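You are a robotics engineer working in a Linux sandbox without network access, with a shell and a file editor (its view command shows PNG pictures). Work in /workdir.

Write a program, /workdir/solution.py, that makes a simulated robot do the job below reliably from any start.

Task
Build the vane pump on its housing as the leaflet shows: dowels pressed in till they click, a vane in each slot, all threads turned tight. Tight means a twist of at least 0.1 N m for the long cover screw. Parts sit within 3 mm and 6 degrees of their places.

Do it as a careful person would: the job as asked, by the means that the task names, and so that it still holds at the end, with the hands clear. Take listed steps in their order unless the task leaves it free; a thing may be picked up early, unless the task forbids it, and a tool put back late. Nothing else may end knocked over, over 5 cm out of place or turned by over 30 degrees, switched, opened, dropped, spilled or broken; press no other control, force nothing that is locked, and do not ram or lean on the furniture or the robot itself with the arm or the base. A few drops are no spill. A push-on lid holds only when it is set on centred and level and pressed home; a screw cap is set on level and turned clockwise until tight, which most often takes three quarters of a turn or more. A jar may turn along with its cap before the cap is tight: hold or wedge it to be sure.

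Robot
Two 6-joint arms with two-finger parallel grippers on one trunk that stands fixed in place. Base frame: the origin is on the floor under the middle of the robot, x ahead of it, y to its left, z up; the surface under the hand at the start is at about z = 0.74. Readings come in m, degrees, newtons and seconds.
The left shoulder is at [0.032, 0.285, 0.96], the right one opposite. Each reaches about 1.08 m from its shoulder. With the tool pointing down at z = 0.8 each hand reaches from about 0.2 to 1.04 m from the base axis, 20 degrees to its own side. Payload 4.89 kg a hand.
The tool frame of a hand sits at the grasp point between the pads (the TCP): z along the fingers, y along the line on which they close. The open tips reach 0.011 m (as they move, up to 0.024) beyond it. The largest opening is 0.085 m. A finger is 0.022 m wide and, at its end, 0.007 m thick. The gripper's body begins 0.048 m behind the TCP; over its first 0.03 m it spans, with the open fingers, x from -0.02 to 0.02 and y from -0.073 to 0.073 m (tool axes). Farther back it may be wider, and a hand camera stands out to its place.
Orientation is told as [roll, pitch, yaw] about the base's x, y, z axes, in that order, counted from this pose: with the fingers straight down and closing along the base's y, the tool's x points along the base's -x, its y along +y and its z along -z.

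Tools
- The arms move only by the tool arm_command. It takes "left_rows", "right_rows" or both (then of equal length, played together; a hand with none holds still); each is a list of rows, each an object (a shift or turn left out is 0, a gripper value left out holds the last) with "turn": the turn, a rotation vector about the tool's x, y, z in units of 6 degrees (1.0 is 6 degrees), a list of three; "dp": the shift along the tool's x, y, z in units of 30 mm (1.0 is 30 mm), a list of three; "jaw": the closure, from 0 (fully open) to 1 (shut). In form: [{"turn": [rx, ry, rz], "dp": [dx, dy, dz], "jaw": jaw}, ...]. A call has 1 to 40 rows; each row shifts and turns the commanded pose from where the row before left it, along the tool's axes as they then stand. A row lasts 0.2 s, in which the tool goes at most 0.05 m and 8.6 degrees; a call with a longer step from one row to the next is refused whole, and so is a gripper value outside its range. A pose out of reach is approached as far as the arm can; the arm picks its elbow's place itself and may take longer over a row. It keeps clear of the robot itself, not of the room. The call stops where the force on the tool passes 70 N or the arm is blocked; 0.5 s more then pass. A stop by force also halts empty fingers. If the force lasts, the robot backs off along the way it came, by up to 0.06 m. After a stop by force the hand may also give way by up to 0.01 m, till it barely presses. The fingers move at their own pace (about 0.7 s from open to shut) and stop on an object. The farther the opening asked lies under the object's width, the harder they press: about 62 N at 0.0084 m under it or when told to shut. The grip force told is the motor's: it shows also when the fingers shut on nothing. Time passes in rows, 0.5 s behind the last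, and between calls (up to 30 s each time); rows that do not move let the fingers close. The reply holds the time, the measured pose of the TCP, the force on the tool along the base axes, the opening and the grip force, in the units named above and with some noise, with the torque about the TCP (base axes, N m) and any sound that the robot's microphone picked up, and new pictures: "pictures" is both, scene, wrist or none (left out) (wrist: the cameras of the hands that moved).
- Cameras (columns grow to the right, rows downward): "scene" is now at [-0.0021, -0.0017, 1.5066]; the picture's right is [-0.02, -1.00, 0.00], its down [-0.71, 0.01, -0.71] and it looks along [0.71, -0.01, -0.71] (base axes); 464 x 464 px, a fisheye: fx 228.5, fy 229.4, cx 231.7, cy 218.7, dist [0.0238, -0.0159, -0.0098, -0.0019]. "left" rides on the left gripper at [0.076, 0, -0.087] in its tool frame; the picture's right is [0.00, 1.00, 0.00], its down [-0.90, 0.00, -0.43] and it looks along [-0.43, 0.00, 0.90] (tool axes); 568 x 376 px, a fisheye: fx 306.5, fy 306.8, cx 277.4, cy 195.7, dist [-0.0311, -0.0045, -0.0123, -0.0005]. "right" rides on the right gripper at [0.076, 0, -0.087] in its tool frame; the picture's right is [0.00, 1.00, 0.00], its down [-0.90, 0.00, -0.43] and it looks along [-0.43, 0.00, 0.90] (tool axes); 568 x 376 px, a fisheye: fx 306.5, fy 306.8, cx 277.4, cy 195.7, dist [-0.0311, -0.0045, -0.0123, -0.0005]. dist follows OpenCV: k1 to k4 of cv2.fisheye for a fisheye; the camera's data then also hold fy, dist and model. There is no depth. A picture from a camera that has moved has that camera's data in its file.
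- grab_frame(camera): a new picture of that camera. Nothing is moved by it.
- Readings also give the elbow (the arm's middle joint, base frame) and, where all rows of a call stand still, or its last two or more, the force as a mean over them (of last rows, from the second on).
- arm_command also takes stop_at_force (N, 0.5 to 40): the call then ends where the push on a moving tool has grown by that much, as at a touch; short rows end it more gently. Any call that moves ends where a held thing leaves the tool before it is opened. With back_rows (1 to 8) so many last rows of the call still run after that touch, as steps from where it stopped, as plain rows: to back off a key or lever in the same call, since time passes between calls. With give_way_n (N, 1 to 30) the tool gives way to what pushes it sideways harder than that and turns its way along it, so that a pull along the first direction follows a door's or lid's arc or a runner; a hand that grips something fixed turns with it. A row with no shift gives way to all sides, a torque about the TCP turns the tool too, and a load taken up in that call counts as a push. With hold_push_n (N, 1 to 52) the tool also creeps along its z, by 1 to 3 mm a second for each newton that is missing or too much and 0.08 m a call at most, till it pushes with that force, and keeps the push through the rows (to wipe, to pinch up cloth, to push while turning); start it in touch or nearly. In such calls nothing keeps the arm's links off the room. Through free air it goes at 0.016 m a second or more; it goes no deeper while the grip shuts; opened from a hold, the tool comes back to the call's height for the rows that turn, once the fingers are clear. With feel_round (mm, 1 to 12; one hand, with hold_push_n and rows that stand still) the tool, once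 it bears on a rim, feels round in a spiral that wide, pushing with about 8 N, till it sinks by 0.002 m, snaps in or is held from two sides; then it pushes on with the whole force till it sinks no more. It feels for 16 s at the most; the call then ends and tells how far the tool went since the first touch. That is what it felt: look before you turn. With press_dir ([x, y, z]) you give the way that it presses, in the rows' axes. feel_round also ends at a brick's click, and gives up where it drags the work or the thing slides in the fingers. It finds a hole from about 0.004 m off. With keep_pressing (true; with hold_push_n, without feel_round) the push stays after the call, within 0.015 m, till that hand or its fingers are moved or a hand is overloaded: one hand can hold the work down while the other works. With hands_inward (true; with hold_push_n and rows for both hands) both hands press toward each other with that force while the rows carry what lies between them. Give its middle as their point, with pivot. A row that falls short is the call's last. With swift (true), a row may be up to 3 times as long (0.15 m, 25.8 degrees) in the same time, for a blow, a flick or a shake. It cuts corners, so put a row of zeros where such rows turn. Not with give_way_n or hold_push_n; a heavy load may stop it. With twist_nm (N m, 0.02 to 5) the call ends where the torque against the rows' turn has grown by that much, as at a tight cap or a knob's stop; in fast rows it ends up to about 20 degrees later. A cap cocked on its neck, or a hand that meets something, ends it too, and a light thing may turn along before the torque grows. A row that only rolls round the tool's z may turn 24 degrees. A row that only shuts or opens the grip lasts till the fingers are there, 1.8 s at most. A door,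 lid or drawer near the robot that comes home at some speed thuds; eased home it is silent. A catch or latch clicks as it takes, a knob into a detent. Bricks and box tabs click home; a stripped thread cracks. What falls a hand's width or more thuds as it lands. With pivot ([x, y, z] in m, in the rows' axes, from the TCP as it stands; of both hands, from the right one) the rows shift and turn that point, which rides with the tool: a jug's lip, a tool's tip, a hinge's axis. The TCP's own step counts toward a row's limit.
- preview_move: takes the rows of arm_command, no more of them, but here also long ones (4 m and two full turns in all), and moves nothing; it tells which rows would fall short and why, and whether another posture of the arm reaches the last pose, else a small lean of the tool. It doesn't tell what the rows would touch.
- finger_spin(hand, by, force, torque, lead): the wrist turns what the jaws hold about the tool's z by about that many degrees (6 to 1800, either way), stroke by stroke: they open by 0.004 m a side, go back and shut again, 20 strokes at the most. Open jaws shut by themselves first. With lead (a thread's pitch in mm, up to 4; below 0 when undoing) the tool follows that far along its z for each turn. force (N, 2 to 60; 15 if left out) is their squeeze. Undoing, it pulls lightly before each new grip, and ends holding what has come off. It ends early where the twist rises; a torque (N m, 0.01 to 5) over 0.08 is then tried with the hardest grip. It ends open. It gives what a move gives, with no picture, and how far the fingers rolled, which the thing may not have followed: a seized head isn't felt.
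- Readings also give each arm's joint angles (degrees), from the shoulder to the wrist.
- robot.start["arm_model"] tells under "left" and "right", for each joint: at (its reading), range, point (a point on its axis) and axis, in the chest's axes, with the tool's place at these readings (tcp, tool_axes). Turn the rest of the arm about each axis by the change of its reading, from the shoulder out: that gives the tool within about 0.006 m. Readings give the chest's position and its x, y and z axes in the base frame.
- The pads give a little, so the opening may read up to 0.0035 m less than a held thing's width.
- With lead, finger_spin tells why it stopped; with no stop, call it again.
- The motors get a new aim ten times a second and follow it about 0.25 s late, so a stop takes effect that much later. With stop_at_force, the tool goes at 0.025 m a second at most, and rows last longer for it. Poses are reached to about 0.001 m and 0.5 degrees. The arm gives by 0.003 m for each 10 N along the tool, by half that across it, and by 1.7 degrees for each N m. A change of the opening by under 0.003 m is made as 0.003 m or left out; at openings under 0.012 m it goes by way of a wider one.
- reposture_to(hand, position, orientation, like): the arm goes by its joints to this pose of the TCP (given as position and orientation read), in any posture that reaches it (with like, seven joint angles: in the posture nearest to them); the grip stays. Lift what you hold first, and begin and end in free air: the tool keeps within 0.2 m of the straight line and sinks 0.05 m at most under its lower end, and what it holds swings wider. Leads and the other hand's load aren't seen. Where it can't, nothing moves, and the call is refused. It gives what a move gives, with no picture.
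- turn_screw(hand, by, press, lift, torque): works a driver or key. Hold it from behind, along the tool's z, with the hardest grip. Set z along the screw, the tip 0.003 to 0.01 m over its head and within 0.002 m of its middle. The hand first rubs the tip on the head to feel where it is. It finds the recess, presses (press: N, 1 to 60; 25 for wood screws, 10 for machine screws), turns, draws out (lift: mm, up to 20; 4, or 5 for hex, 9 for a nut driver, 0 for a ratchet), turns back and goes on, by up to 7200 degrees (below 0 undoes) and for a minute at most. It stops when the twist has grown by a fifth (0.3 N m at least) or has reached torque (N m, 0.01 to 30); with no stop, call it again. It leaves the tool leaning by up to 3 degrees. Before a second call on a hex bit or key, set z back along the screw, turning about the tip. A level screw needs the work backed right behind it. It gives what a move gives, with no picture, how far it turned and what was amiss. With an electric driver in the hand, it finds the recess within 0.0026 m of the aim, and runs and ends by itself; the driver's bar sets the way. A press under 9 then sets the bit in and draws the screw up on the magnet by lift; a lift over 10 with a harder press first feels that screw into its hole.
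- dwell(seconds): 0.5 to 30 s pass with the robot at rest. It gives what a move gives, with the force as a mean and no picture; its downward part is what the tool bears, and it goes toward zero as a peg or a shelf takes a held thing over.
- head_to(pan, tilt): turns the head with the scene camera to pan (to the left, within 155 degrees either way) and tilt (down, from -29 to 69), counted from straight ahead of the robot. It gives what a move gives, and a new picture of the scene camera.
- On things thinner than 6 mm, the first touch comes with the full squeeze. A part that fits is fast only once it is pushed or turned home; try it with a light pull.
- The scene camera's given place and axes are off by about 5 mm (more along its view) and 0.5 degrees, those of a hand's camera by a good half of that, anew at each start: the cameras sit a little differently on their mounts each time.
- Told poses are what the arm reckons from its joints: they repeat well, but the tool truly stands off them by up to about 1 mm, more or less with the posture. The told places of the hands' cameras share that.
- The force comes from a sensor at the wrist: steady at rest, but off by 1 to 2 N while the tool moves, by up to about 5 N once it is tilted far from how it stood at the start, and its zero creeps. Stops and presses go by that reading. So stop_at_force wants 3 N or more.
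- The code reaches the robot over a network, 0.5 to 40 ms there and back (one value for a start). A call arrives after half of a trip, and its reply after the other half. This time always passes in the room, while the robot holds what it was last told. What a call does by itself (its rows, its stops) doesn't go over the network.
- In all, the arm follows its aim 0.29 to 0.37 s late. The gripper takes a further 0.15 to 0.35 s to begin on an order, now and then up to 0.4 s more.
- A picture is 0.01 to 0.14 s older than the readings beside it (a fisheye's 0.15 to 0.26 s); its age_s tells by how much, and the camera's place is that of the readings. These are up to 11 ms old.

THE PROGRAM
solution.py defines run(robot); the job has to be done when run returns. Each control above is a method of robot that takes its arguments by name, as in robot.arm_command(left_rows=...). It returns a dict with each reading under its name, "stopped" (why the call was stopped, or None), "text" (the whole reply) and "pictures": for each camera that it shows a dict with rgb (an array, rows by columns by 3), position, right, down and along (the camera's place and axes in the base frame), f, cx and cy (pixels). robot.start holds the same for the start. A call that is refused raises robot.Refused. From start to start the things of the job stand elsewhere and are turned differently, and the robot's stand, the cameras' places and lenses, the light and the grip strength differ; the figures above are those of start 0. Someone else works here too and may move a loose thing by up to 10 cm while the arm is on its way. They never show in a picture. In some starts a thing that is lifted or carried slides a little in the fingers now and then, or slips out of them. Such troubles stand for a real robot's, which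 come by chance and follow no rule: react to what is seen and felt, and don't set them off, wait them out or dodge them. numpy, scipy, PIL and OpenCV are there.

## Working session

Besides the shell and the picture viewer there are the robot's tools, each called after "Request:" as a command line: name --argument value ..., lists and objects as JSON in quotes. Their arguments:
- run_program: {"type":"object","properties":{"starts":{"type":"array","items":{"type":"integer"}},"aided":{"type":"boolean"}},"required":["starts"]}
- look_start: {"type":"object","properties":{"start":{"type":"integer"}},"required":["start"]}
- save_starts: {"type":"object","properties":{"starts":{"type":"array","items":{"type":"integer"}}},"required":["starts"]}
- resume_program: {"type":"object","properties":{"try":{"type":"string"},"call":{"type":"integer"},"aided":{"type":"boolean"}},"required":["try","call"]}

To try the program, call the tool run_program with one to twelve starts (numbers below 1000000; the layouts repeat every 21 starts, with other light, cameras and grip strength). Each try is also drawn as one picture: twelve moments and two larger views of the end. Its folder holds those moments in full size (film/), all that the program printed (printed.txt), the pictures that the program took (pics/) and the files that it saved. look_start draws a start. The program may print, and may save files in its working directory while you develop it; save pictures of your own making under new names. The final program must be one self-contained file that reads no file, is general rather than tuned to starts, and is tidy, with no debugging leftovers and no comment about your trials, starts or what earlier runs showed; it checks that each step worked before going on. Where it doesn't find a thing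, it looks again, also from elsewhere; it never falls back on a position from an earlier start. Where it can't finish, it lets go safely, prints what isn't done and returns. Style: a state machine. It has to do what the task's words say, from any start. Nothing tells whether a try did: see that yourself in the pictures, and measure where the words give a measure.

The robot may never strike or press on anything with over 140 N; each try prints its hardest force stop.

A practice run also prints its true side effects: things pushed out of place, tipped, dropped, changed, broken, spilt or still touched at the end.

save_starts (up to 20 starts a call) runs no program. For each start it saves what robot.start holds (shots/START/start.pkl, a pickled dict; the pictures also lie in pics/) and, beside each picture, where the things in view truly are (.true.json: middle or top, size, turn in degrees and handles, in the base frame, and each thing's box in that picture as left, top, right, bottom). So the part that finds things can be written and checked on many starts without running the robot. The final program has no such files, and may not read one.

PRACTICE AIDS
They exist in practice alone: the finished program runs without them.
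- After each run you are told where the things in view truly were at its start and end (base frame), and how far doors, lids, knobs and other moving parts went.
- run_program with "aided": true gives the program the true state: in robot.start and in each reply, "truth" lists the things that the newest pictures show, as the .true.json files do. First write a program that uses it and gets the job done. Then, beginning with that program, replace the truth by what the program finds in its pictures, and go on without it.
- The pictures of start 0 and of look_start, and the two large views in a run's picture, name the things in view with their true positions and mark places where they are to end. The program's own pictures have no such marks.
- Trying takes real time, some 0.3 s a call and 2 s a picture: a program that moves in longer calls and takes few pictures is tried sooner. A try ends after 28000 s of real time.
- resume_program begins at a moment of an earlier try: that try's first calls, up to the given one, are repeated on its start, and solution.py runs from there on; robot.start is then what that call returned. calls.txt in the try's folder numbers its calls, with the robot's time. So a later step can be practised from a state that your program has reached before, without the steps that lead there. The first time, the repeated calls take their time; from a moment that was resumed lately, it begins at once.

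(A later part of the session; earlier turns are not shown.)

View /workdir/view/a.png

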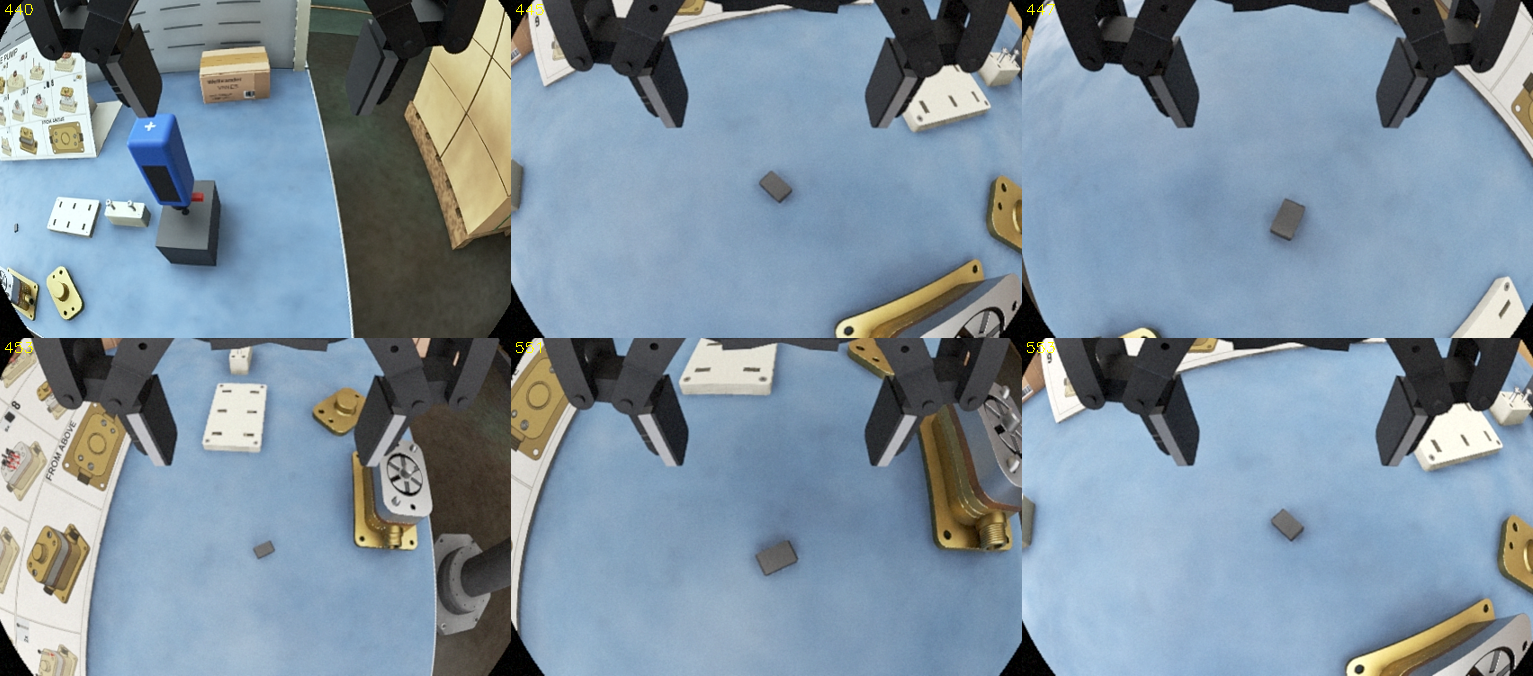

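```bash
cd /workdir; sed -n '392,416p;462,471p' runs/061_start54/calls.txt | awk '{printf "%s:%s:%s ",$1,$2,substr($4,1,4)}'; echo; grep -h -A4 "turn to.*by 12.0" runs/04*/log.txt | grep -E "turn to|gripped toppled vane|!!" | grep -B1 -E "vane" | cut -c1-150 | head -24; cat > solution.py <<'E'
def run(robot):
    print(robot.start["text"])
E
```

```text
392:708.6:arm_ 393:710.6:arm_ 394:713.5:arm_ 395:719.5:arm_ 396:720.6:arm_ 397:722.6:arm_ 398:727.3:arm_ 399:731.4:arm_ 400:731.4:grab 401:734.7:arm_ 402:734.7:grab 403:738.2:arm_ 404:738.2:grab 405:749.9:arm_ 406:749.9:grab 407:753.2:arm_ 408:753.2:grab 409:756.6:arm_ 410:756.7:grab 411:766.1:arm_ 412:768.1:arm_ 413:769.4:arm_ 414:770.9:arm_ 415:776.8:arm_ 416:779.0:arm_ 462:892.5:arm_ 463:892.6:grab 464:902.0:arm_ 465:904.0:arm_ 466:905.8:arm_ 467:907.6:arm_ 468:908.8:arm_ 469:910.2:arm_ 470:916.1:arm_ 471:918.3:arm_ 
 545 #360    turn to 0.0 by 12.0 left take (829.2 -35.0 766.4 y-136.9 l44.0) put (779.3 32.0 766.2 y-30.0 l46.0)
 550 #360    gripped toppled vane opening 12.0 57.1 N off [ 0.2  -0.   -0.09 -0.   -0.1   0.  ] F [-1.4 -1.2 -0.2]
 603 #403    turn to 0.0 by 12.0 left take (750.5 -23.2 766.3 y-34.9 l44.0) put (792.0 20.7 766.2 y60.0 l46.0)
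 608 #403    gripped toppled vane opening 12.0 57.0 N off [ 0.03  0.   -0.17 -0.   -0.1  -0.  ] F [-1.2 -1.3 -0.8]
 580 #428    turn to 90.0 by 12.0 right take (922.8 -91.6 766.4 y-28.4 l8.0) put (820.0 26.2 766.7 y90.0 l8.0)
 585 #428    gripped toppled vane opening 12.3 50.6 N off [ 0.5   0.    0.14 -0.   -0.1   0.  ] F [-0.7  0.1  1.6]
 604 #451    turn to 0.0 by 12.0 left take (819.6 36.4 766.3 y-89.2 l44.0) put (832.0 60.7 766.2 y60.0 l46.0)
 608 #451    gripped toppled vane opening 12.1 57.4 N off [ 0.62 -0.    0.18  0.   -0.   -0.  ] F [-1.6  0.2  3.3]
 371 #222    turn to 0.0 by 12.0 right take (878.7 -179.7 766.7 y37.7 l44.0) put (852.0 -140.7 766.2 y-60.0 l46.0)
 375 #222    gripped toppled vane opening 12.0 45.3 N off [-0.64 -0.   -0.19  0.   -0.2  -0.  ] F [ 0.9 -0.5 -0.3]
 431 #249    turn to 0.0 by 12.0 left take (839.3 -115.7 766.6 y-60.5 l44.0) put (860.0 -96.0 766.2 y90.0 l46.0)
 436 #249    gripped toppled vane opening 12.0 45.9 N off [0.3 0.  0.3 0.  0.1 0. ] F [-1.3 -2.3  1.6]
 323 #203    turn to 0.0 by 12.0 left take (811.5 -6.8 766.5 y-59.8 l44.0) put (832.0 0.7 766.2 y60.0 l46.0)
 331 #203    gripped toppled vane opening 2.0 0.0 N off [ 0.42  0.    0.27 -0.   -0.   -0.  ] F [ 0.8 -1.4 -0.2]
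 333 #203 !! stand_up: the toppled vane is not between the fingers
 366 #238    turn to 0.0 by 12.0 left take (869.9 43.9 766.5 y-63.5 l44.0) put (828.0 -0.7 766.2 y-120.0 l46.0)
 375 #238    gripped toppled vane opening 12.0 48.0 N off [ 0.83  0.   -0.13 -0.    0.1   0.  ] F [ 0.4 -0.9 -0.2]
--
 406 #275    turn to 0.0 by 12.0 left take (858.8 -63.6 766.4 y-90.2 l44.0) put (860.0 -36.0 766.2 y90.0 l46.0)
 413 #275    gripped toppled vane opening 12.5 46.5 N off [ 0.35 -0.   -0.14  0.   -0.1   0.  ] F [ 0.7 -1.5  0.9]
 374 #225    turn to 0.0 by 12.0 right take (872.2 -197.8 777.5 y24.9 l44.0) put (852.0 -100.7 766.2 y-60.0 l46.0)
 378 #225    gripped toppled vane opening 12.0 52.5 N off [-0.93 -0.   -0.64 -0.   -0.    0.  ] F [-0.1  0.6  0.4]
--
 483 #242    turn to 0.0 by 12.0 left take (872.2 -46.4 777.5 y-75.9 l44.0) put (860.0 104.0 766.2 y90.0 l46.0)
```

```bash
cd /workdir && ls && wc -l src/*.py && cat solution.py && cat tools/ed.py && cat build.py
```

```text
build.py
dev
final_061.py
pics
runs
shots
solution.py
src
src_old1
src_old2
src_old3
src_old4
src_old5
start0
tools
view
   131 src/a_geometry.py
   212 src/b_shapes.py
   237 src/c_vision.py
   232 src/d_hand.py
   183 src/e_bench.py
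   231 src/f_finding.py
   532 src/g_handling.py
   518 src/h_job.py
  2276 total
def run(robot):
    print(robot.start["text"])
def sub(path, old, new, count=1):
    path='/workdir/src/'+path if not path.startswith('/') else path
    import glob
    path=glob.glob(path+'*')[0] if not path.endswith('.py') else path
    s=open(path).read()
    assert s.count(old)>=1, ('missing',path,old[:70])
    assert count!=1 or s.count(old)==1, ('ambiguous',path,old[:70])
    open(path,'w').write(s.replace(old,new))
def between(path, a, b, new):
    import glob
    path=glob.glob('/workdir/src/'+path+'*')[0]
    s=open(path).read(); i=s.index(a); j=s.index(b,i+1) if b else len(s)
    open(path,'w').write(s[:i]+new+s[j:])
#!/usr/bin/env python
"""build.py final | dev [snapshot.pkl [state]] [+extra.py]"""
import sys,glob,re,base64,zlib,os
src=''.join(open(f).read() for f in sorted(glob.glob('/workdir/src/[a-y]_*.py')))
args=[a for a in sys.argv[1:] if a[0] not in '+-']
if args[0]=='final':
    src=''.join(l for l in src.splitlines(True) if not l.rstrip().endswith('# dev'))
else:
    src+=open('/workdir/dev/hooks.py').read()
    src+='VERBOSE=%r\n'%('-q' not in sys.argv)
    if len(args)>1:
        m=re.search(r'snap_(\d+)_(\w+)\.pkl',args[1])
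        src+='RESUME=(%d,%r,%r)\n'%(int(m[1]),args[2] if len(args)>2 else m[2],base64.b64encode(zlib.compress(open(args[1],'rb').read())).decode())
        print('resume: try',os.path.basename(os.path.dirname(args[1])),'call',int(m[1]))
    else: src+='RESUME=None\n'
    for a in sys.argv[1:]:
        if a[0]=='+': src+=open(a[1:]).read()
compile(src,'solution.py','exec')
open('/workdir/solution.py','w').write(src)
```

```bash
cd /workdir && cat src/g_handling.py
```

```text
# ------------------------------------------------------------------------------------------------ handling parts

@dataclass
class Hold:
    """How a kind of thing is taken between the pads."""
    width: float
    floor: float  # the fingertips' height over its underside
    ceiling: float  # where the gripped stretch ends
    squeeze: float = 10.0  # how far under its width the jaws are sent
    spare: float = 14.0  # how much wider they come to it
    round: bool = False
    turn: float = 0.0  # of the closing line from its y axis
    offsets: tuple = (0.0,)  # of the fingers' middle from its own, across the closing line
    steepest: float = 60.0  # it is built in only from grips that lean less than this

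    def grips(self, steepest=90.0):
        """The tool's poses in the thing's frame that take it, each with how much it leans."""
        yaws = range(0, 360, 20) if self.round else (0, 180)
        pitches = [0] + [sign * pitch for pitch in range(6, 44, 4) for sign in (-1, 1)]
        for offset, yaw, pitch, roll in itertools.product(self.offsets, yaws, pitches, (0,) if self.round else (0, -4, 4)):
            sine, cosine = np.sin(np.radians(abs(pitch))), np.cos(np.radians(pitch))
            from_corner = min(11 * cosine, (self.ceiling - self.floor) * cosine / (2.5 * sine + 1e-9))
            ahead = -np.sign(pitch) * (11 * cosine - from_corner)
            height = self.floor + 11 * sine + self.width / 2 * np.sin(np.radians(abs(roll)))
            tips = pose(yaw=self.turn) @ pose(offset, yaw=yaw) @ pose(ahead, 0, height, 0, pitch, roll) @ DOWN
            if abs(pitch) + 5 * abs(roll) < steepest:
                yield backed(tips, tip_reach(self.width)), abs(pitch) + 5 * abs(roll) + abs(offset)


@dataclass
class SlantHold:
    """How a toppled thing is taken so that it can be set down in another lie."""
    width: float
    stretches: tuple  # along its axis: the point that the pads cover, and the limits that the fingers keep within
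    rolls: tuple = (0, -8, 8)  # about its axis
    floor: float = 0.0
    squeeze: float = 10.0
    spare: float = 8.0

    def grips(self, shape, then):
        """The tool's poses in the thing's frame whose fingertips stay off the ground in both lies, each with its cost."""
        tip, side = tip_reach(self.width), self.width / 2 + 7
        corners = np.array(list(itertools.product((-11, 11), (-side, side), (tip, tip - 38))))
        to_upright = inverse(shape.lie)
        to_then = then.lie @ to_upright
        for (height, lowest, highest), roll, pitch, flip in itertools.product(
                self.stretches, self.rolls, range(-180, 180, 4), (0, 180)):
            orientation = shape.slope @ pose(yaw=roll, pitch=pitch - shape.tilt) @ pose(yaw=flip) @ DOWN
            lean = np.degrees(np.arccos(min(-orientation[2, 2], -(to_then @ orientation)[2, 2])))
            for margin, end in itertools.product(np.arange(6, 0.9, -0.5) if lean < 69 else (), (0, -1, 1)):
                tool = aimed(orientation, carry(shape.lie, (0, 0, height)), (end * (11 - margin), 0, tip - margin))
                here, there, along = (carry(m @ tool, corners)[:, 2] for m in (np.eye(4), to_then, to_upright))
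                if min(here.min(), there.min()) > 0.7 and lowest < along.min() and along.max() < highest:
                    yield tool, lean + abs(roll) - 2 * margin
                    break


ANYWHERE = -np.inf, np.inf
BY_SHAFT = SlantHold(12.0, ((46.0, 40.2, np.inf), (7.0, -np.inf, 17.5)), rolls=(0, -18, 18, -36, 36))
HOLDS = {
    HOUSING: Hold(58.0, 20.0, 34.0, spare=24.0),
    SEAL: Hold(24.0, 2.5, 8.0, round=True, steepest=12.0),
    DOWEL: Hold(8.0, 15.0, 45.0, round=True),
    PLATE: Hold(57.6, 1.8, 8.0, steepest=20.0),
    RING: Hold(57.6, 4.0, 20.0, steepest=20.0),
    ROTOR: Hold(12.0, 40.2, 50.0, round=True),
    VANE: Hold(5.0, 13.0, 20.0, spare=11.0, offsets=(3.0,)),
    COVER: Hold(57.6, 1.8, 10.0, steepest=20.0),
    SCREW: Hold(10.5, 42.0, 49.0, round=True),
    DRIVER: Hold(42.0, 180.0, 220.0, squeeze=20.0, spare=22.0, steepest=1.0),
    ROTOR_TIPPED: BY_SHAFT,
    ROTOR_ON_RIM: BY_SHAFT,
    ROTOR_OVER: BY_SHAFT,
    SEAL_ON_RIM: SlantHold(24.0, ((4.0, *ANYWHERE),)),
    SEAL_OVER: SlantHold(24.0, ((4.0, *ANYWHERE),), rolls=(0,)),
    DOWEL_LYING: SlantHold(8.0, ((39.0, *ANYWHERE), (30.0, *ANYWHERE), (15.0, *ANYWHERE))),
    DOWEL_LEANING: SlantHold(8.0, ((36.0, 20.0, np.inf),), spare=14.0),
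    SCREW_LYING: SlantHold(10.5, ((47.0, *ANYWHERE),)),
    SCREW_OVER: SlantHold(5.6, ((12.0, *ANYWHERE),), rolls=(0,)),
    VANE_FLAT: SlantHold(12.0, ((17.0, *ANYWHERE), (10.0, *ANYWHERE)), rolls=(0,)),
    VANE_ON_EDGE: SlantHold(5.0, ((15.0, *ANYWHERE),), rolls=(0,)),
}
BY_SIDES = {  # for slabs at any slant
    HOUSING: SlantHold(58.0, ((27.0, 9.0, np.inf),), rolls=(0,), spare=14.0),
    PLATE: SlantHold(57.6, ((4.0, *ANYWHERE),), rolls=(0,), spare=12.0),
    RING: SlantHold(57.6, tuple((height, *ANYWHERE) for height in (10.0, 16.0, 4.0)), rolls=(0,), spare=12.0),
    COVER: SlantHold(57.6, ((5.0, *ANYWHERE),), rolls=(0,), spare=12.0),
}
OTHER_HOLDS = [  # to draw a toppled thing, as it lies, away from a neighbour
    *((shape, Hold(41.6, 14.0, 28.0, spare=8.0, steepest=35.0)) for shape in (ROTOR_TIPPED, ROTOR_ON_RIM, ROTOR_OVER)),
    (SCREW_LYING, Hold(5.6, 0.8, 8.0, spare=9.0, offsets=(0.0, -8.0, -16.0), steepest=40.0)),
    (DOWEL_LYING, Hold(8.0, 0.8, 8.0, spare=8.0, offsets=(0.0, 8.0), steepest=40.0)),
    *((shape, Hold(length, floor, floor + 7, spare=7.0, turn=90.0, offsets=(0.0, 8.0, -8.0), steepest=12.0))
      for shape, length, floor in ((DOWEL_LYING, 46.0, 0.8), (SCREW_LYING, 49.0, 0.8), (VANE_FLAT, 20.0, 0.8),
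                                   (VANE_ON_EDGE, 20.0, 4.0), (SEAL_ON_RIM, 8.0, 12.0))),
]
CLOSE_LOOKS = ((35, 0, 100), (60, 0, 150), (20, 0, 130), (0, 0, 100), (-20, 0, 130))  # a target, in the tool's frame


@dataclass
class Plan:
    """How a thing gets to a goal."""
    arm: Arm
    hold: Hold
    grip: np.ndarray  # the tool's pose in the thing's frame
    goal: np.ndarray = None


def aimed(orientation, target, spot):
    """The tool's pose of that orientation which has the target at `spot` in its own frame."""
    m = orientation.copy()
    m[:3, 3] = np.asarray(target) - m[:3, :3] @ spot
    return m


def spiral(attempt, radius):
    """Nothing at the first attempt, then ever wider shifts to all sides."""
    return radius * np.sqrt(attempt) * np.array([np.cos(2.4 * attempt), np.sin(2.4 * attempt), 0.0])


class Workplace:
    """Both arms at the bench: they look at things, take them and put them down."""

    def __init__(self, robot):
        self.robot = robot
        self.arms = [Arm(robot, "left"), Arm(robot, "right")]
        self.bench = Bench()

    def handiest(self, m):
        """The arm that has to stretch least to get over the pose."""
        return min(self.arms, key=lambda arm: arm.stretch_to(m))

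    def park(self, arm):
        rest = pose(550.0, 450.0 * arm.side, TABLE + 340) @ DOWN
        if size(step_between(arm.aim, rest)) > 5:
            straight_up = raised(arm.aim, max(rest[2, 3] - arm.aim[2, 3], 0))
            arm.move(*(self.bench.route(arm, rest, arm.opening) or [straight_up, rest]))

    def travel(self, arm, goal, opening=None):
        """Takes the tool to the pose on a clear way, with the other arm out of the way."""
        for other in self.arms:
            if other is not arm:
                self.park(other)
        stops = self.bench.route(arm, goal, max(arm.opening, opening or 0))
        if stops is None and opening is not None and opening < arm.opening:
            arm.grip(opening)
            stops = self.bench.route(arm, goal, opening)
        if stops is None:
            raise Setback(f"the {arm.hand} arm has no clear way")
        arm.move(*stops, opening=opening)

    def look(self, arm):
        view = arm.look()
        if arm.held:
            arm.held.pose = arm.at @ inverse(arm.held.grip)
        return view

    def in_the_way(self, arm, *ignore):
        """The boxes that may hide something from this arm's camera."""
        held = arm.held.boxes() if arm.held and arm.held not in ignore else []
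        return [box.grown(1.5) for box in held] + [box.grown(-0.4) for box in self.bench.boxes(ignore)]

    def vantage(self, arm, target, orientation, spots=CLOSE_LOOKS):
        """The poses that the arm can get to and look at the target from."""
        opening = arm.opening if arm.held else FULL_OPENING
        for spot in spots:
            m = aimed(orientation, target, spot)
            if self.bench.allows(arm, [m], opening, margin=10.0 * arm.calibrated) and self.bench.route(arm, m, opening):
                yield m

    def views_round(self, m, spots):
        """Pictures of the place from three sides."""
        arm = self.handiest(m)
        heading = arm.posture(pose(*m[:3, 3]) @ DOWN).heading
        views = []
        for turn in (-70, 0, 70):
            orientations = (pose(yaw=heading, pitch=pitch) @ pose(yaw=turn) @ DOWN for pitch in (0, -15, -30))
            tool = next((tool for orientation in orientations for tool in self.vantage(arm, m[:3, 3], orientation, spots)), None)
            if tool is not None:
                self.travel(arm, tool, FULL_OPENING)
                views.append(arm.look())
        return views

    def locate(self, arm, thing, view, within=0.0):
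        """Measures a standing thing anew, searching `within` that far for it first."""
        guess = search_near([view], thing.shape, thing.pose, within) if within else thing.pose
        play = ON_TABLE if arm.calibrated else (30.0, 30.0, 5.0, 0.5, 0.5, 30.0)
        match = fit([view], thing.shape, guess, play, (4, 3, 2, 1.5), self.in_the_way(arm, thing))
        trace(f"   locate {thing.shape.name} {show(match.pose)} moved {np.round(step_between(thing.pose, match.pose)[[0, 1, 5]], 2)} sup {match.support:.2f} seen {match.seen:.2f}")  # dev
        least = 0.57 if thing.shape is SEAL else 0.45 if thing.host else 0.5  # a seal's underside looks half like its face
        if match.support < least or match.seen < 0.25:
            raise thing.missed("is not where it was")
        self.bench.shift(thing, pose(*match.pose[:2, 3], thing.pose[2, 3], yaw_of(match.pose)))

    def takes(self, thing, m, hold, grips, margin=0.0):
        """The arms and grips that get at the thing if it has that pose, the easiest first."""
        opening = hold.width + hold.spare
        options, hand, driver = [], hand_balls(opening), self.bench.one(DRIVER)
        between = [] if thing.shape.upright in SLABS else [jaw_balls(opening)]
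        for arm, (grip, cost) in itertools.product(self.arms, grips):
            posture = arm.posture(m @ grip)
            if posture.possible:
                cost += 0.04 * abs(posture.twist) + 0.1 * max(posture.stretch - 740, 0)
                if driver.stands and driver is not thing:  # it stands loosely, and a brush would turn it
                    gaps = driver.boxes()[0].distance(carry(m @ grip, hand[:, :3])) - hand[:, 3]
                    cost += 0.3 * max(25 - gaps.min(), 0)
                options.append((cost, len(options), arm, grip))
        for _, _, arm, grip in sorted(options):
            take = m @ grip
            way = [take, raised(take, 25), raised(take, self.lift_of(thing)), backed(take, 70)]
            if (self.bench.allows(arm, way, opening, [thing], margin)
                    and self.bench.allows(arm, [take], opening, [thing], margin, between)):
                yield arm, grip

    def plan(self, thing, goals, hold, grips, margin=0.0):
        """The easiest way to get the thing to one of the goals by one of the grips, or None."""
        for arm, grip in self.takes(thing, thing.pose, hold, grips, margin):
            goal = self.best_goal(arm, thing, grip, hold.width, goals, spare=1.5)
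            if goal is not None:
                return Plan(arm, hold, grip, goal)
        return None

    def best_goal(self, arm, thing, grip, opening, goals, spare=0.0):
        """That one of the goals which the arm gets to with its wrist turned least, or None."""
        for goal in sorted(goals, key=lambda m: abs(arm.posture(m @ grip).twist)):
            way = [raised(goal @ grip, height) for height in (0, 30, 70)]
            if (all(arm.posture(m).stretch < LONGEST_STRETCH - 3 * spare for m in way)
                    and self.bench.allows(arm, way, opening + 6, [thing], margin=spare - 2.5)):
                return goal
        return None

    @staticmethod
    def depth_of(thing):
        """How deep the thing stands in its rack."""
        return thing.host.shape.height - thing.seat[2, 3] if thing.host else 0.0

    def lift_of(self, thing):
        if thing.shape.tilt and thing.shape.upright in SLABS:  # it may hang on a dowel
            return 80.0
        return max(self.depth_of(thing) + 20.0, 45.0)

    def take(self, thing, plan):
        """Looks at the thing on the way down to it, grips it and lifts it clear."""
        arm, hold, grip = plan.arm, plan.hold, plan.grip
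        self.travel(arm, backed(thing.pose @ grip, 70), hold.width + hold.spare)
        if not thing.shape.tilt:
            self.locate(arm, thing if thing.shape is DRIVER else thing.host or thing, self.look(arm), within=14.0)
            arm.move(raised(thing.pose @ grip, thing.shape.height - hold.floor + 8))
            self.locate(arm, thing, self.look(arm))
        self.grasp(thing, plan)

    def grasp(self, thing, plan):
        arm, hold, grip = plan.arm, plan.hold, plan.grip
        gap = thing.shape.height - hold.floor + 8
        target = thing.pose @ grip
        across = (thing.pose @ thing.shape.slope)[:3, 1]
        up = (0, 0, 1) - across[2] * across  # the fingers come down along its sides
        arm.settle(shifted(target, gap * up), within=0.6)
        if arm.feel(target[:3, 3] - arm.aim[:3, 3], force=6.0, stride=5.0) and arm.at[2, 3] > target[2, 3] + 1.5:
            arm.move(shifted(arm.at, (gap + 10) * up))
            raise thing.missed("is in the fingers' way")
        off = step_between(target, arm.at) * (1, 0, 1, 0, 1, 0)  # the pads set the rest right
        arm.grip(hold.width - hold.squeeze)
        trace(f"   gripped {thing.shape.name} opening {arm.opening:.1f} {arm.reply[arm.hand + '_gripper_force']} N off {np.round(off, 2)} F {arm.force}")  # dev
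        if not -4.0 < arm.opening - hold.width < (3.5 if thing.shape is DRIVER else 1.5):
            arm.grip(hold.width + hold.spare)
            arm.move(shifted(arm.at, (gap + 10) * up))
            raise thing.missed("is not between the fingers")
        thing.hold, thing.grip, thing.girth, arm.held = hold, nudged(grip, off), arm.opening, thing
        thing.misses = thing.searches = thing.drags = 0
        arm.move(raised(arm.aim, self.lift_of(thing)), stride=15.0)

    def check_grip(self, arm, view):
        """Notes it if the held thing has slid down between the pads. False if it does not show where it should."""
< truncated lines 277-286 >
...d {thing.shape.name} {slide:.1f} {best.seen:.2f} of {np.round([m.support for m in matches], 2)}")  # dev
        slight = 0.8 < slide <= 3.0 and best.support > 0.85 and best.seen > 0.8
        if slight or slide > 3.0 and best.support > max(matches[0].support + 0.25, 0.6) and best.seen > 0.2:
            trace(f"   ?? SLID {thing.shape.name} {slide:.1f}")  # dev
            thing.pose, thing.grip = best.pose, inverse(best.pose) @ arm.at
        elif thing.shape is DRIVER and best.support < 0.75:
            self.check_lean(arm, view, best.support + 0.12)
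        return best.support > 0.3 or best.seen < 0.2 or thing.shape is DOWEL  # a dowel mirrors the dark pads

    def check_lean(self, arm, view, least):
        """Notes it if the driver hangs askew between the pads, which takes its bit far off."""
        driver, pivot, play = arm.held, pose(z=200.0), (1.5, 0.5, 1.5, 1.0, 2.0, 1.0)
        guesses = [driver.pose @ pivot @ pose(pitch=pitch) @ inverse(pivot) for pitch in (0, -2, 2, -4, 4)]
        matches = [fit([view], DRIVER, guess, play, (4, 3, 2, 1.5), self.in_the_way(arm, driver), pivot) for guess in guesses]
        best = max(matches, key=lambda match: match.support)
        trace(f"   ?? LEAN {np.round(step_between(driver.pose, best.pose), 1)} {best.support:.2f} over {least:.2f}")  # dev
        if best.support > max(least, 0.8) and apart(best.pose, driver.pose) > 2.0:
            driver.pose, driver.grip = best.pose, inverse(best.pose) @ arm.at

    @staticmethod
    def over(arm, goal):
        """How far the held thing still is over the goal."""
        step = step_between(goal, arm.at @ inverse(arm.held.grip))
        trace(f"   over {np.round(step, 2)} F {arm.force} open {arm.opening:.1f}")  # dev
        return step[2]

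    def lower(self, arm, goal, entry, rest, force, feel_round=None):
        """Feels the held thing in till it is `rest` over the goal, trying round about where it catches. `entry` is
        how high over the goal it first meets what it goes into. Tells how high over the goal it has come to."""
        enough = entry - 12.0 if arm.held.shape is SCREW else rest + 1.6  # once let go, a screw slides in by itself
        for attempt in range(8):
            arm.settle(raised(shifted(goal, spiral(attempt, 0.65)), entry + 3) @ arm.held.grip)
            arm.feel((0, 0, rest - entry - 4.5), force=min(force, 6.0), stride=1.5)
            if self.over(arm, goal) > rest + 2.0:
                self.check_grip(arm, self.look(arm))
            left = self.over(arm, goal)
            if left > rest + 1.0:
                arm.press(force, feel_round)
                left = self.over(arm, goal)
            if left < enough:
                return left
            arm.move(raised(arm.aim, entry + 3 - left), stride=5.0)
        arm.move(raised(arm.aim, 25), stride=10.0)
        raise Setback(f"the {arm.held.shape.name} does not go in")

    def release(self, arm, m, widen):
        """Lets go of the held thing, which then stands at that pose, and draws the fingers off it."""
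        thing = arm.held
        thing.grip, arm.held = None, None
        self.bench.shift(thing, m)
        arm.grip(arm.opening + widen)
        arm.move(raised(arm.aim, max(thing.shape.height - thing.hold.floor + 15, 45)), stride=15.0)

    def set_down(self, arm, goal):
        """Stands the held thing on the bench."""
        thing = arm.held
        self.travel(arm, raised(goal, 60) @ thing.grip)
        arm.feel((0, 0, -65), force=5.0, stride=2.5)
        if self.over(arm, goal) > 7.0:
            arm.move(raised(goal, 60) @ thing.grip, stride=15.0)
            self.bench.rule_out(goal, thing.shape.radius)
            raise Setback(f"something lies where the {thing.shape.name} was to go")
        thing.host = None
        self.release(arm, goal, max(thing.hold.spare, 11.0))

    def shed(self, arm):
        """Lets go, low over a free place, of a thing that sits askew in the fingers, and wipes them off it."""
        thing = arm.held
        opening = min(2 * thing.shape.radius + 24, FULL_OPENING)
        for spot in self.handy_spots(thing, thing.shape):
            low = aimed(arm.upright_at(spot), spot[:3, 3], (0, 0, tip_reach(opening) + 1.5))
            wipe = shifted(low, 30 * low[:3, 0])
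            if self.bench.allows(arm, [raised(low, 90), low, wipe], opening):
                self.travel(arm, raised(low, 90))
                arm.feel((0, 0, -90))
                thing.pose, arm.held = spot, None
                thing.stray()
                arm.grip(opening)
                arm.feel(low[:3, 3] - raised(arm.aim, 0.5)[:3, 3], force=4.0)
                arm.move(shifted(arm.aim, 30 * low[:3, 0]), raised(wipe, 70), stride=8.0)
                return

    def handy_spots(self, thing, shape, keep_free=None):
        """Free places on the bench in easy reach for the thing to rest as that shape, the best first."""
        candidates = [pose(x, y, TABLE, yaw) for x, y, yaw
                      in itertools.product(range(660, 880, 20), range(-420, 421, 20), range(0, 180, 30))
                      if keep_free is None or apart(pose(x, y), keep_free) > 110 + shape.radius]
        spots = self.bench.spots(shape, candidates, [thing])
        spots.sort(key=lambda spot: apart(spot[1], thing.pose) / 10 - min(spot[0], 40 if shape.radius > 30 else 70))
        arms = [arm for arm in self.arms if arm.held is thing] or self.arms
        handy = (m for _, m in spots if min(arm.stretch_to(m) for arm in arms) < LONGEST_STRETCH - 30)
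        return [alike for m in itertools.islice(handy, 12) for alike in (m, m @ pose(yaw=180))]

    def put_back(self, arm):
        """Puts the held thing back into its rack, or stands it on the bench."""
        thing = arm.held
        goals = turned_alike(thing.shape, thing.host.pose @ thing.seat) if thing.host else self.handy_spots(thing, thing.shape)
        goal = self.best_goal(arm, thing, thing.grip, thing.hold.width, goals)
        if goal is None:
            raise Setback(f"there is no place to put the {thing.shape.name}")
        if thing.host is None:
            return self.set_down(arm, goal)
        thing.seat = inverse(thing.host.pose) @ goal
        self.travel(arm, raised(goal, self.lift_of(thing)) @ thing.grip)
        view = self.look(arm)
        self.check_grip(arm, view)
        if view.frame[2, 2] < -0.7:  # the camera looks down on the rack
            with contextlib.suppress(Setback):
                self.locate(arm, thing.host, view)
        goal = thing.host.pose @ thing.seat
        self.lower(arm, goal, self.depth_of(thing), 0.0, 6.0)
        self.release(arm, goal, max(thing.hold.spare, 11.0))

    def draw_near(self, thing, keep_free=None):
        """Brings a thing that is hard to grip where it lies, or in the way, to a better place."""
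        hold = HOLDS[thing.shape]
        plan = self.plan(thing, self.handy_spots(thing, thing.shape, keep_free), hold, hold.grips())
        if plan:
            self.take(thing, plan)
            self.set_down(plan.arm, plan.goal)
        elif keep_free is not None or not self.make_room(thing):
            self.drag(thing)

    def make_room(self, thing):
        """Moves a loose neighbour that crowds the thing out of the fingers' way. False if there is none."""
        def gap(other):
            return min(box.distance(thing.pose[:3, 3]) for box in other.boxes()) - thing.shape.radius

        loose = [other for other in self.bench.things
                 if other.shape in LOOSE[1:] and other is not thing and other.host is None and other.stands]
        for other in sorted(loose, key=gap):
            if gap(other) < 25 and other.pose[2, 3] > thing.pose[2, 3] - 3:
                self.draw_near(other, keep_free=thing.pose)
                return True
        return False

    def pulls(self, arm, thing):
        """The shifts that take the thing to a free place without crowding it more on the way, the best first."""
        normal = (thing.pose @ thing.shape.lie)[:3, 2]
        downhill = np.sign(normal[2]) * normal * (1, 1, 0)
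        pulls = [np.array([x, y, 0.0]) for x in range(-120, 61, 10) for y in range(-100, 101, 10) if np.hypot(x, y) > 15]
        if size(downhill) > 0.05:
            pulls = [pull for pull in pulls if pull @ downhill > max(0.6 * size(pull), 35) * size(downhill)]
        room_round, rated = self.bench.room_round(thing.shape, [thing]), []
        for pull in pulls:
            rooms = np.array([room_round(shifted(thing.pose, share * pull)) for share in np.linspace(0, 1, 11)])
            crowding = np.maximum(8 - rooms, 0).sum(1)
            if crowding[-1] == 0 and crowding[2:].max() <= crowding[0]:
                stretch = arm.stretch_to(shifted(thing.pose, pull))
                rated.append((stretch + 0.3 * size(pull) - 3 * min(rooms[-1].min(), 40), len(rated), pull))
        return [pull for _, _, pull in sorted(rated)]

    def hook(self, arm, thing):
        """The tool's pose in the thing's frame with a corner of the shut fingertips on its middle, and a pull from there,
        if possible one after which a grip gets at the thing."""
        shape, hold = thing.shape, HOLDS[thing.shape.upright]
        grips = [(grip, lean) for grip, lean in hold.grips() if abs(grip[2, 1]) < 0.01]
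        pulls = self.pulls(arm, thing)
        freeing = (pull for pull in pulls  # the thing may lag behind the fingers
                   if all(any(self.takes(thing, shifted(thing.pose, pull * (1 - lag / size(pull))), hold, grips))
                          for lag in (18.0, 0.0)))
        corners = np.array([(x, y, tip_reach(0)) for x in (-11, 11) for y in (-7, 7)])
        heading = arm.posture(thing.pose @ DOWN).heading
        middle = carry(thing.pose @ shape.lie, (0, 0, shape.upright.height / 2)) + (0, 0, shape.upright.height / 2)
        for pull in itertools.chain(itertools.islice(freeing, 8), pulls[:8]):
            for swing, pitch, turn in itertools.product((0, 25, -25, 50, -50), range(20, 52, 4), (45, -45, 0, 90, -90)):
                orientation = pose(yaw=heading + swing, pitch=-pitch) @ DOWN @ pose(yaw=turn)
                hook = aimed(orientation, middle, corners[carry(orientation, corners)[:, 2].argmin()])
                way = [shifted(raised(hook, height), share * pull) for height in (50, -6) for share in (0, 0.5, 1)]
                if self.bench.allows(arm, way, 0.0, [thing]) and self.bench.route(arm, way[0], 0.0):
                    trace(f"   drag {arm.hand} by {pull} swing {swing} pitch {pitch} turn {turn}")  # dev
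                    return inverse(thing.pose) @ hook, pull
        raise Setback(f"the {shape.name} is out of reach")

    def drag(self, thing):
        """Pulls a thing that no grip reaches clear with the fingertips, pressing harder each time. They follow it down
        where it slides off what it leans on."""
        arm, shape = self.handiest(thing.pose), thing.shape
        push = (16 if shape.upright is COVER else 6) + 5 * thing.drags  # the cover has no bore to hook into
        if push > 36:
            raise Setback(f"the {shape.name} does not come free")
        hook, pull = self.hook(arm, thing)
        self.travel(arm, raised(thing.pose @ hook, 50), 0.0)
        if not shape.tilt:
            self.locate(arm, thing, self.look(arm), within=14.0)
        thing.drags += 1
        arm.move(raised(thing.pose @ hook, 25))
        arm.feel((0, 0, -33), stride=2.5)
        arm.play(arm.between(arm.aim, shifted(arm.aim, pull), 3.0), hold_push_n=push, press_dir=(-arm.aim[2, :3]).tolist())
        arm.take_aim()
        self.bench.shift(thing, shifted(thing.pose, pull))
        arm.move(raised(arm.aim, 56), stride=15.0)
        if shape.tilt:
            thing.searches = 0
            thing.stray()
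        else:
            self.locate(arm, thing, self.look(arm), within=25.0)

    def touch(self, arm, point, above):
        """Sets the shut fingertips down over the point; tells how far over it they meet something."""
        heading = arm.posture(pose(*point) @ DOWN).heading
        yaws = [yaw_of(arm.aim @ DOWN)] + [heading + turn for turn in (0, 45, -45, 90, -90)]
        hovers = [aimed(pose(yaw=yaw) @ DOWN, point, (0, 0, tip_reach(0) + above)) for yaw in yaws]
        hover = next((m for m in hovers if self.bench.allows(arm, [m, raised(m, 2 - above)], 0.0, margin=-0.5)), hovers[1])
        self.travel(arm, raised(hover, 10), 0.0)
        arm.settle(hover, within=0.6)
        arm.feel((0, 0, -above - 4), force=4.0, stride=1.2)
        return self.tips_over(arm, point)

    @staticmethod
    def tips_over(arm, point):
        trace(f"   tips over {np.round(carry(arm.at, (0, 0, tip_reach(0))) - point, 2)} {arm.force}")  # dev
        return arm.at[2, 3] - tip_reach(0) - point[2]

    def calibrate_on(self, arm, thing):
        """Finds how the hand's camera sits, from views all round a wide part, and the hand's height by touching it."""
        height = thing.shape.face[0, 2]
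        heading = arm.posture(thing.pose @ DOWN).heading
        views = []
        arm.grip(FULL_OPENING)
        for turn, spot in ((0, (0, 0, 190)), (0, (-20, 0, 100)), (0, (45, 0, 130)), (-45, (0, -50, 170)),
                           (-90, (30, 25, 90)), (45, (0, 50, 170)), (90, (30, -25, 90)), (150, (20, 0, 110))):
            for m in self.vantage(arm, carry(thing.pose, (0, 0, height)), pose(yaw=heading + turn) @ DOWN, [spot]):
                self.travel(arm, m)
                views.append(arm.look())
                if len(views) == 1:
                    self.locate(arm, thing, views[0], within=25.0)
        boxes = self.in_the_way(arm, thing)
        match = find_mount(views, thing.shape, thing.pose, boxes) if len(views) > 3 else None
        trace(f"   {arm.hand} on {thing.shape.name} first {np.round(arm.mount, 2)} support {match and match.support} views {len(views)}")  # dev
        if not match or match.support < 0.7:
            arm.mount[:] = 0
            raise Setback(f"the {arm.hand} camera's views of the {thing.shape.name} disagree")
        self.bench.shift(thing, pose(*match.pose[:2, 3], TABLE, yaw_of(match.pose)))
        arm.calibrated = True
        end = min((thing.pose @ pose(x, 0, height) for x in (-34, 34)), key=arm.stretch_to)
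        error = self.touch(arm, end[:3, 3], 8.0)
        arm.move(raised(arm.aim, 30))
        if abs(error) > 3:
            arm.calibrated = False
            raise Setback(f"the {thing.shape.name} is not under the fingers")
        arm.correct_level(error)
        for view in views:
            view.told = raised(view.told, -error)
        match = fit(views, thing.shape, thing.pose, (5, 5, 0.1, 0.2, 0.2, 5), (3, 2, 1.5), boxes, calibrate=True)
        trace(f"   {arm.hand} mount {np.round(arm.mount, 2)} level {error:.2f} {show(match.pose)} support {match.support:.2f}")  # dev
        trace("      " + " ".join(str(np.round(step_between(match.pose, _fit([view], thing.shape, match.pose, boxes=boxes).pose)[:2], 2)) for view in views))  # dev
```

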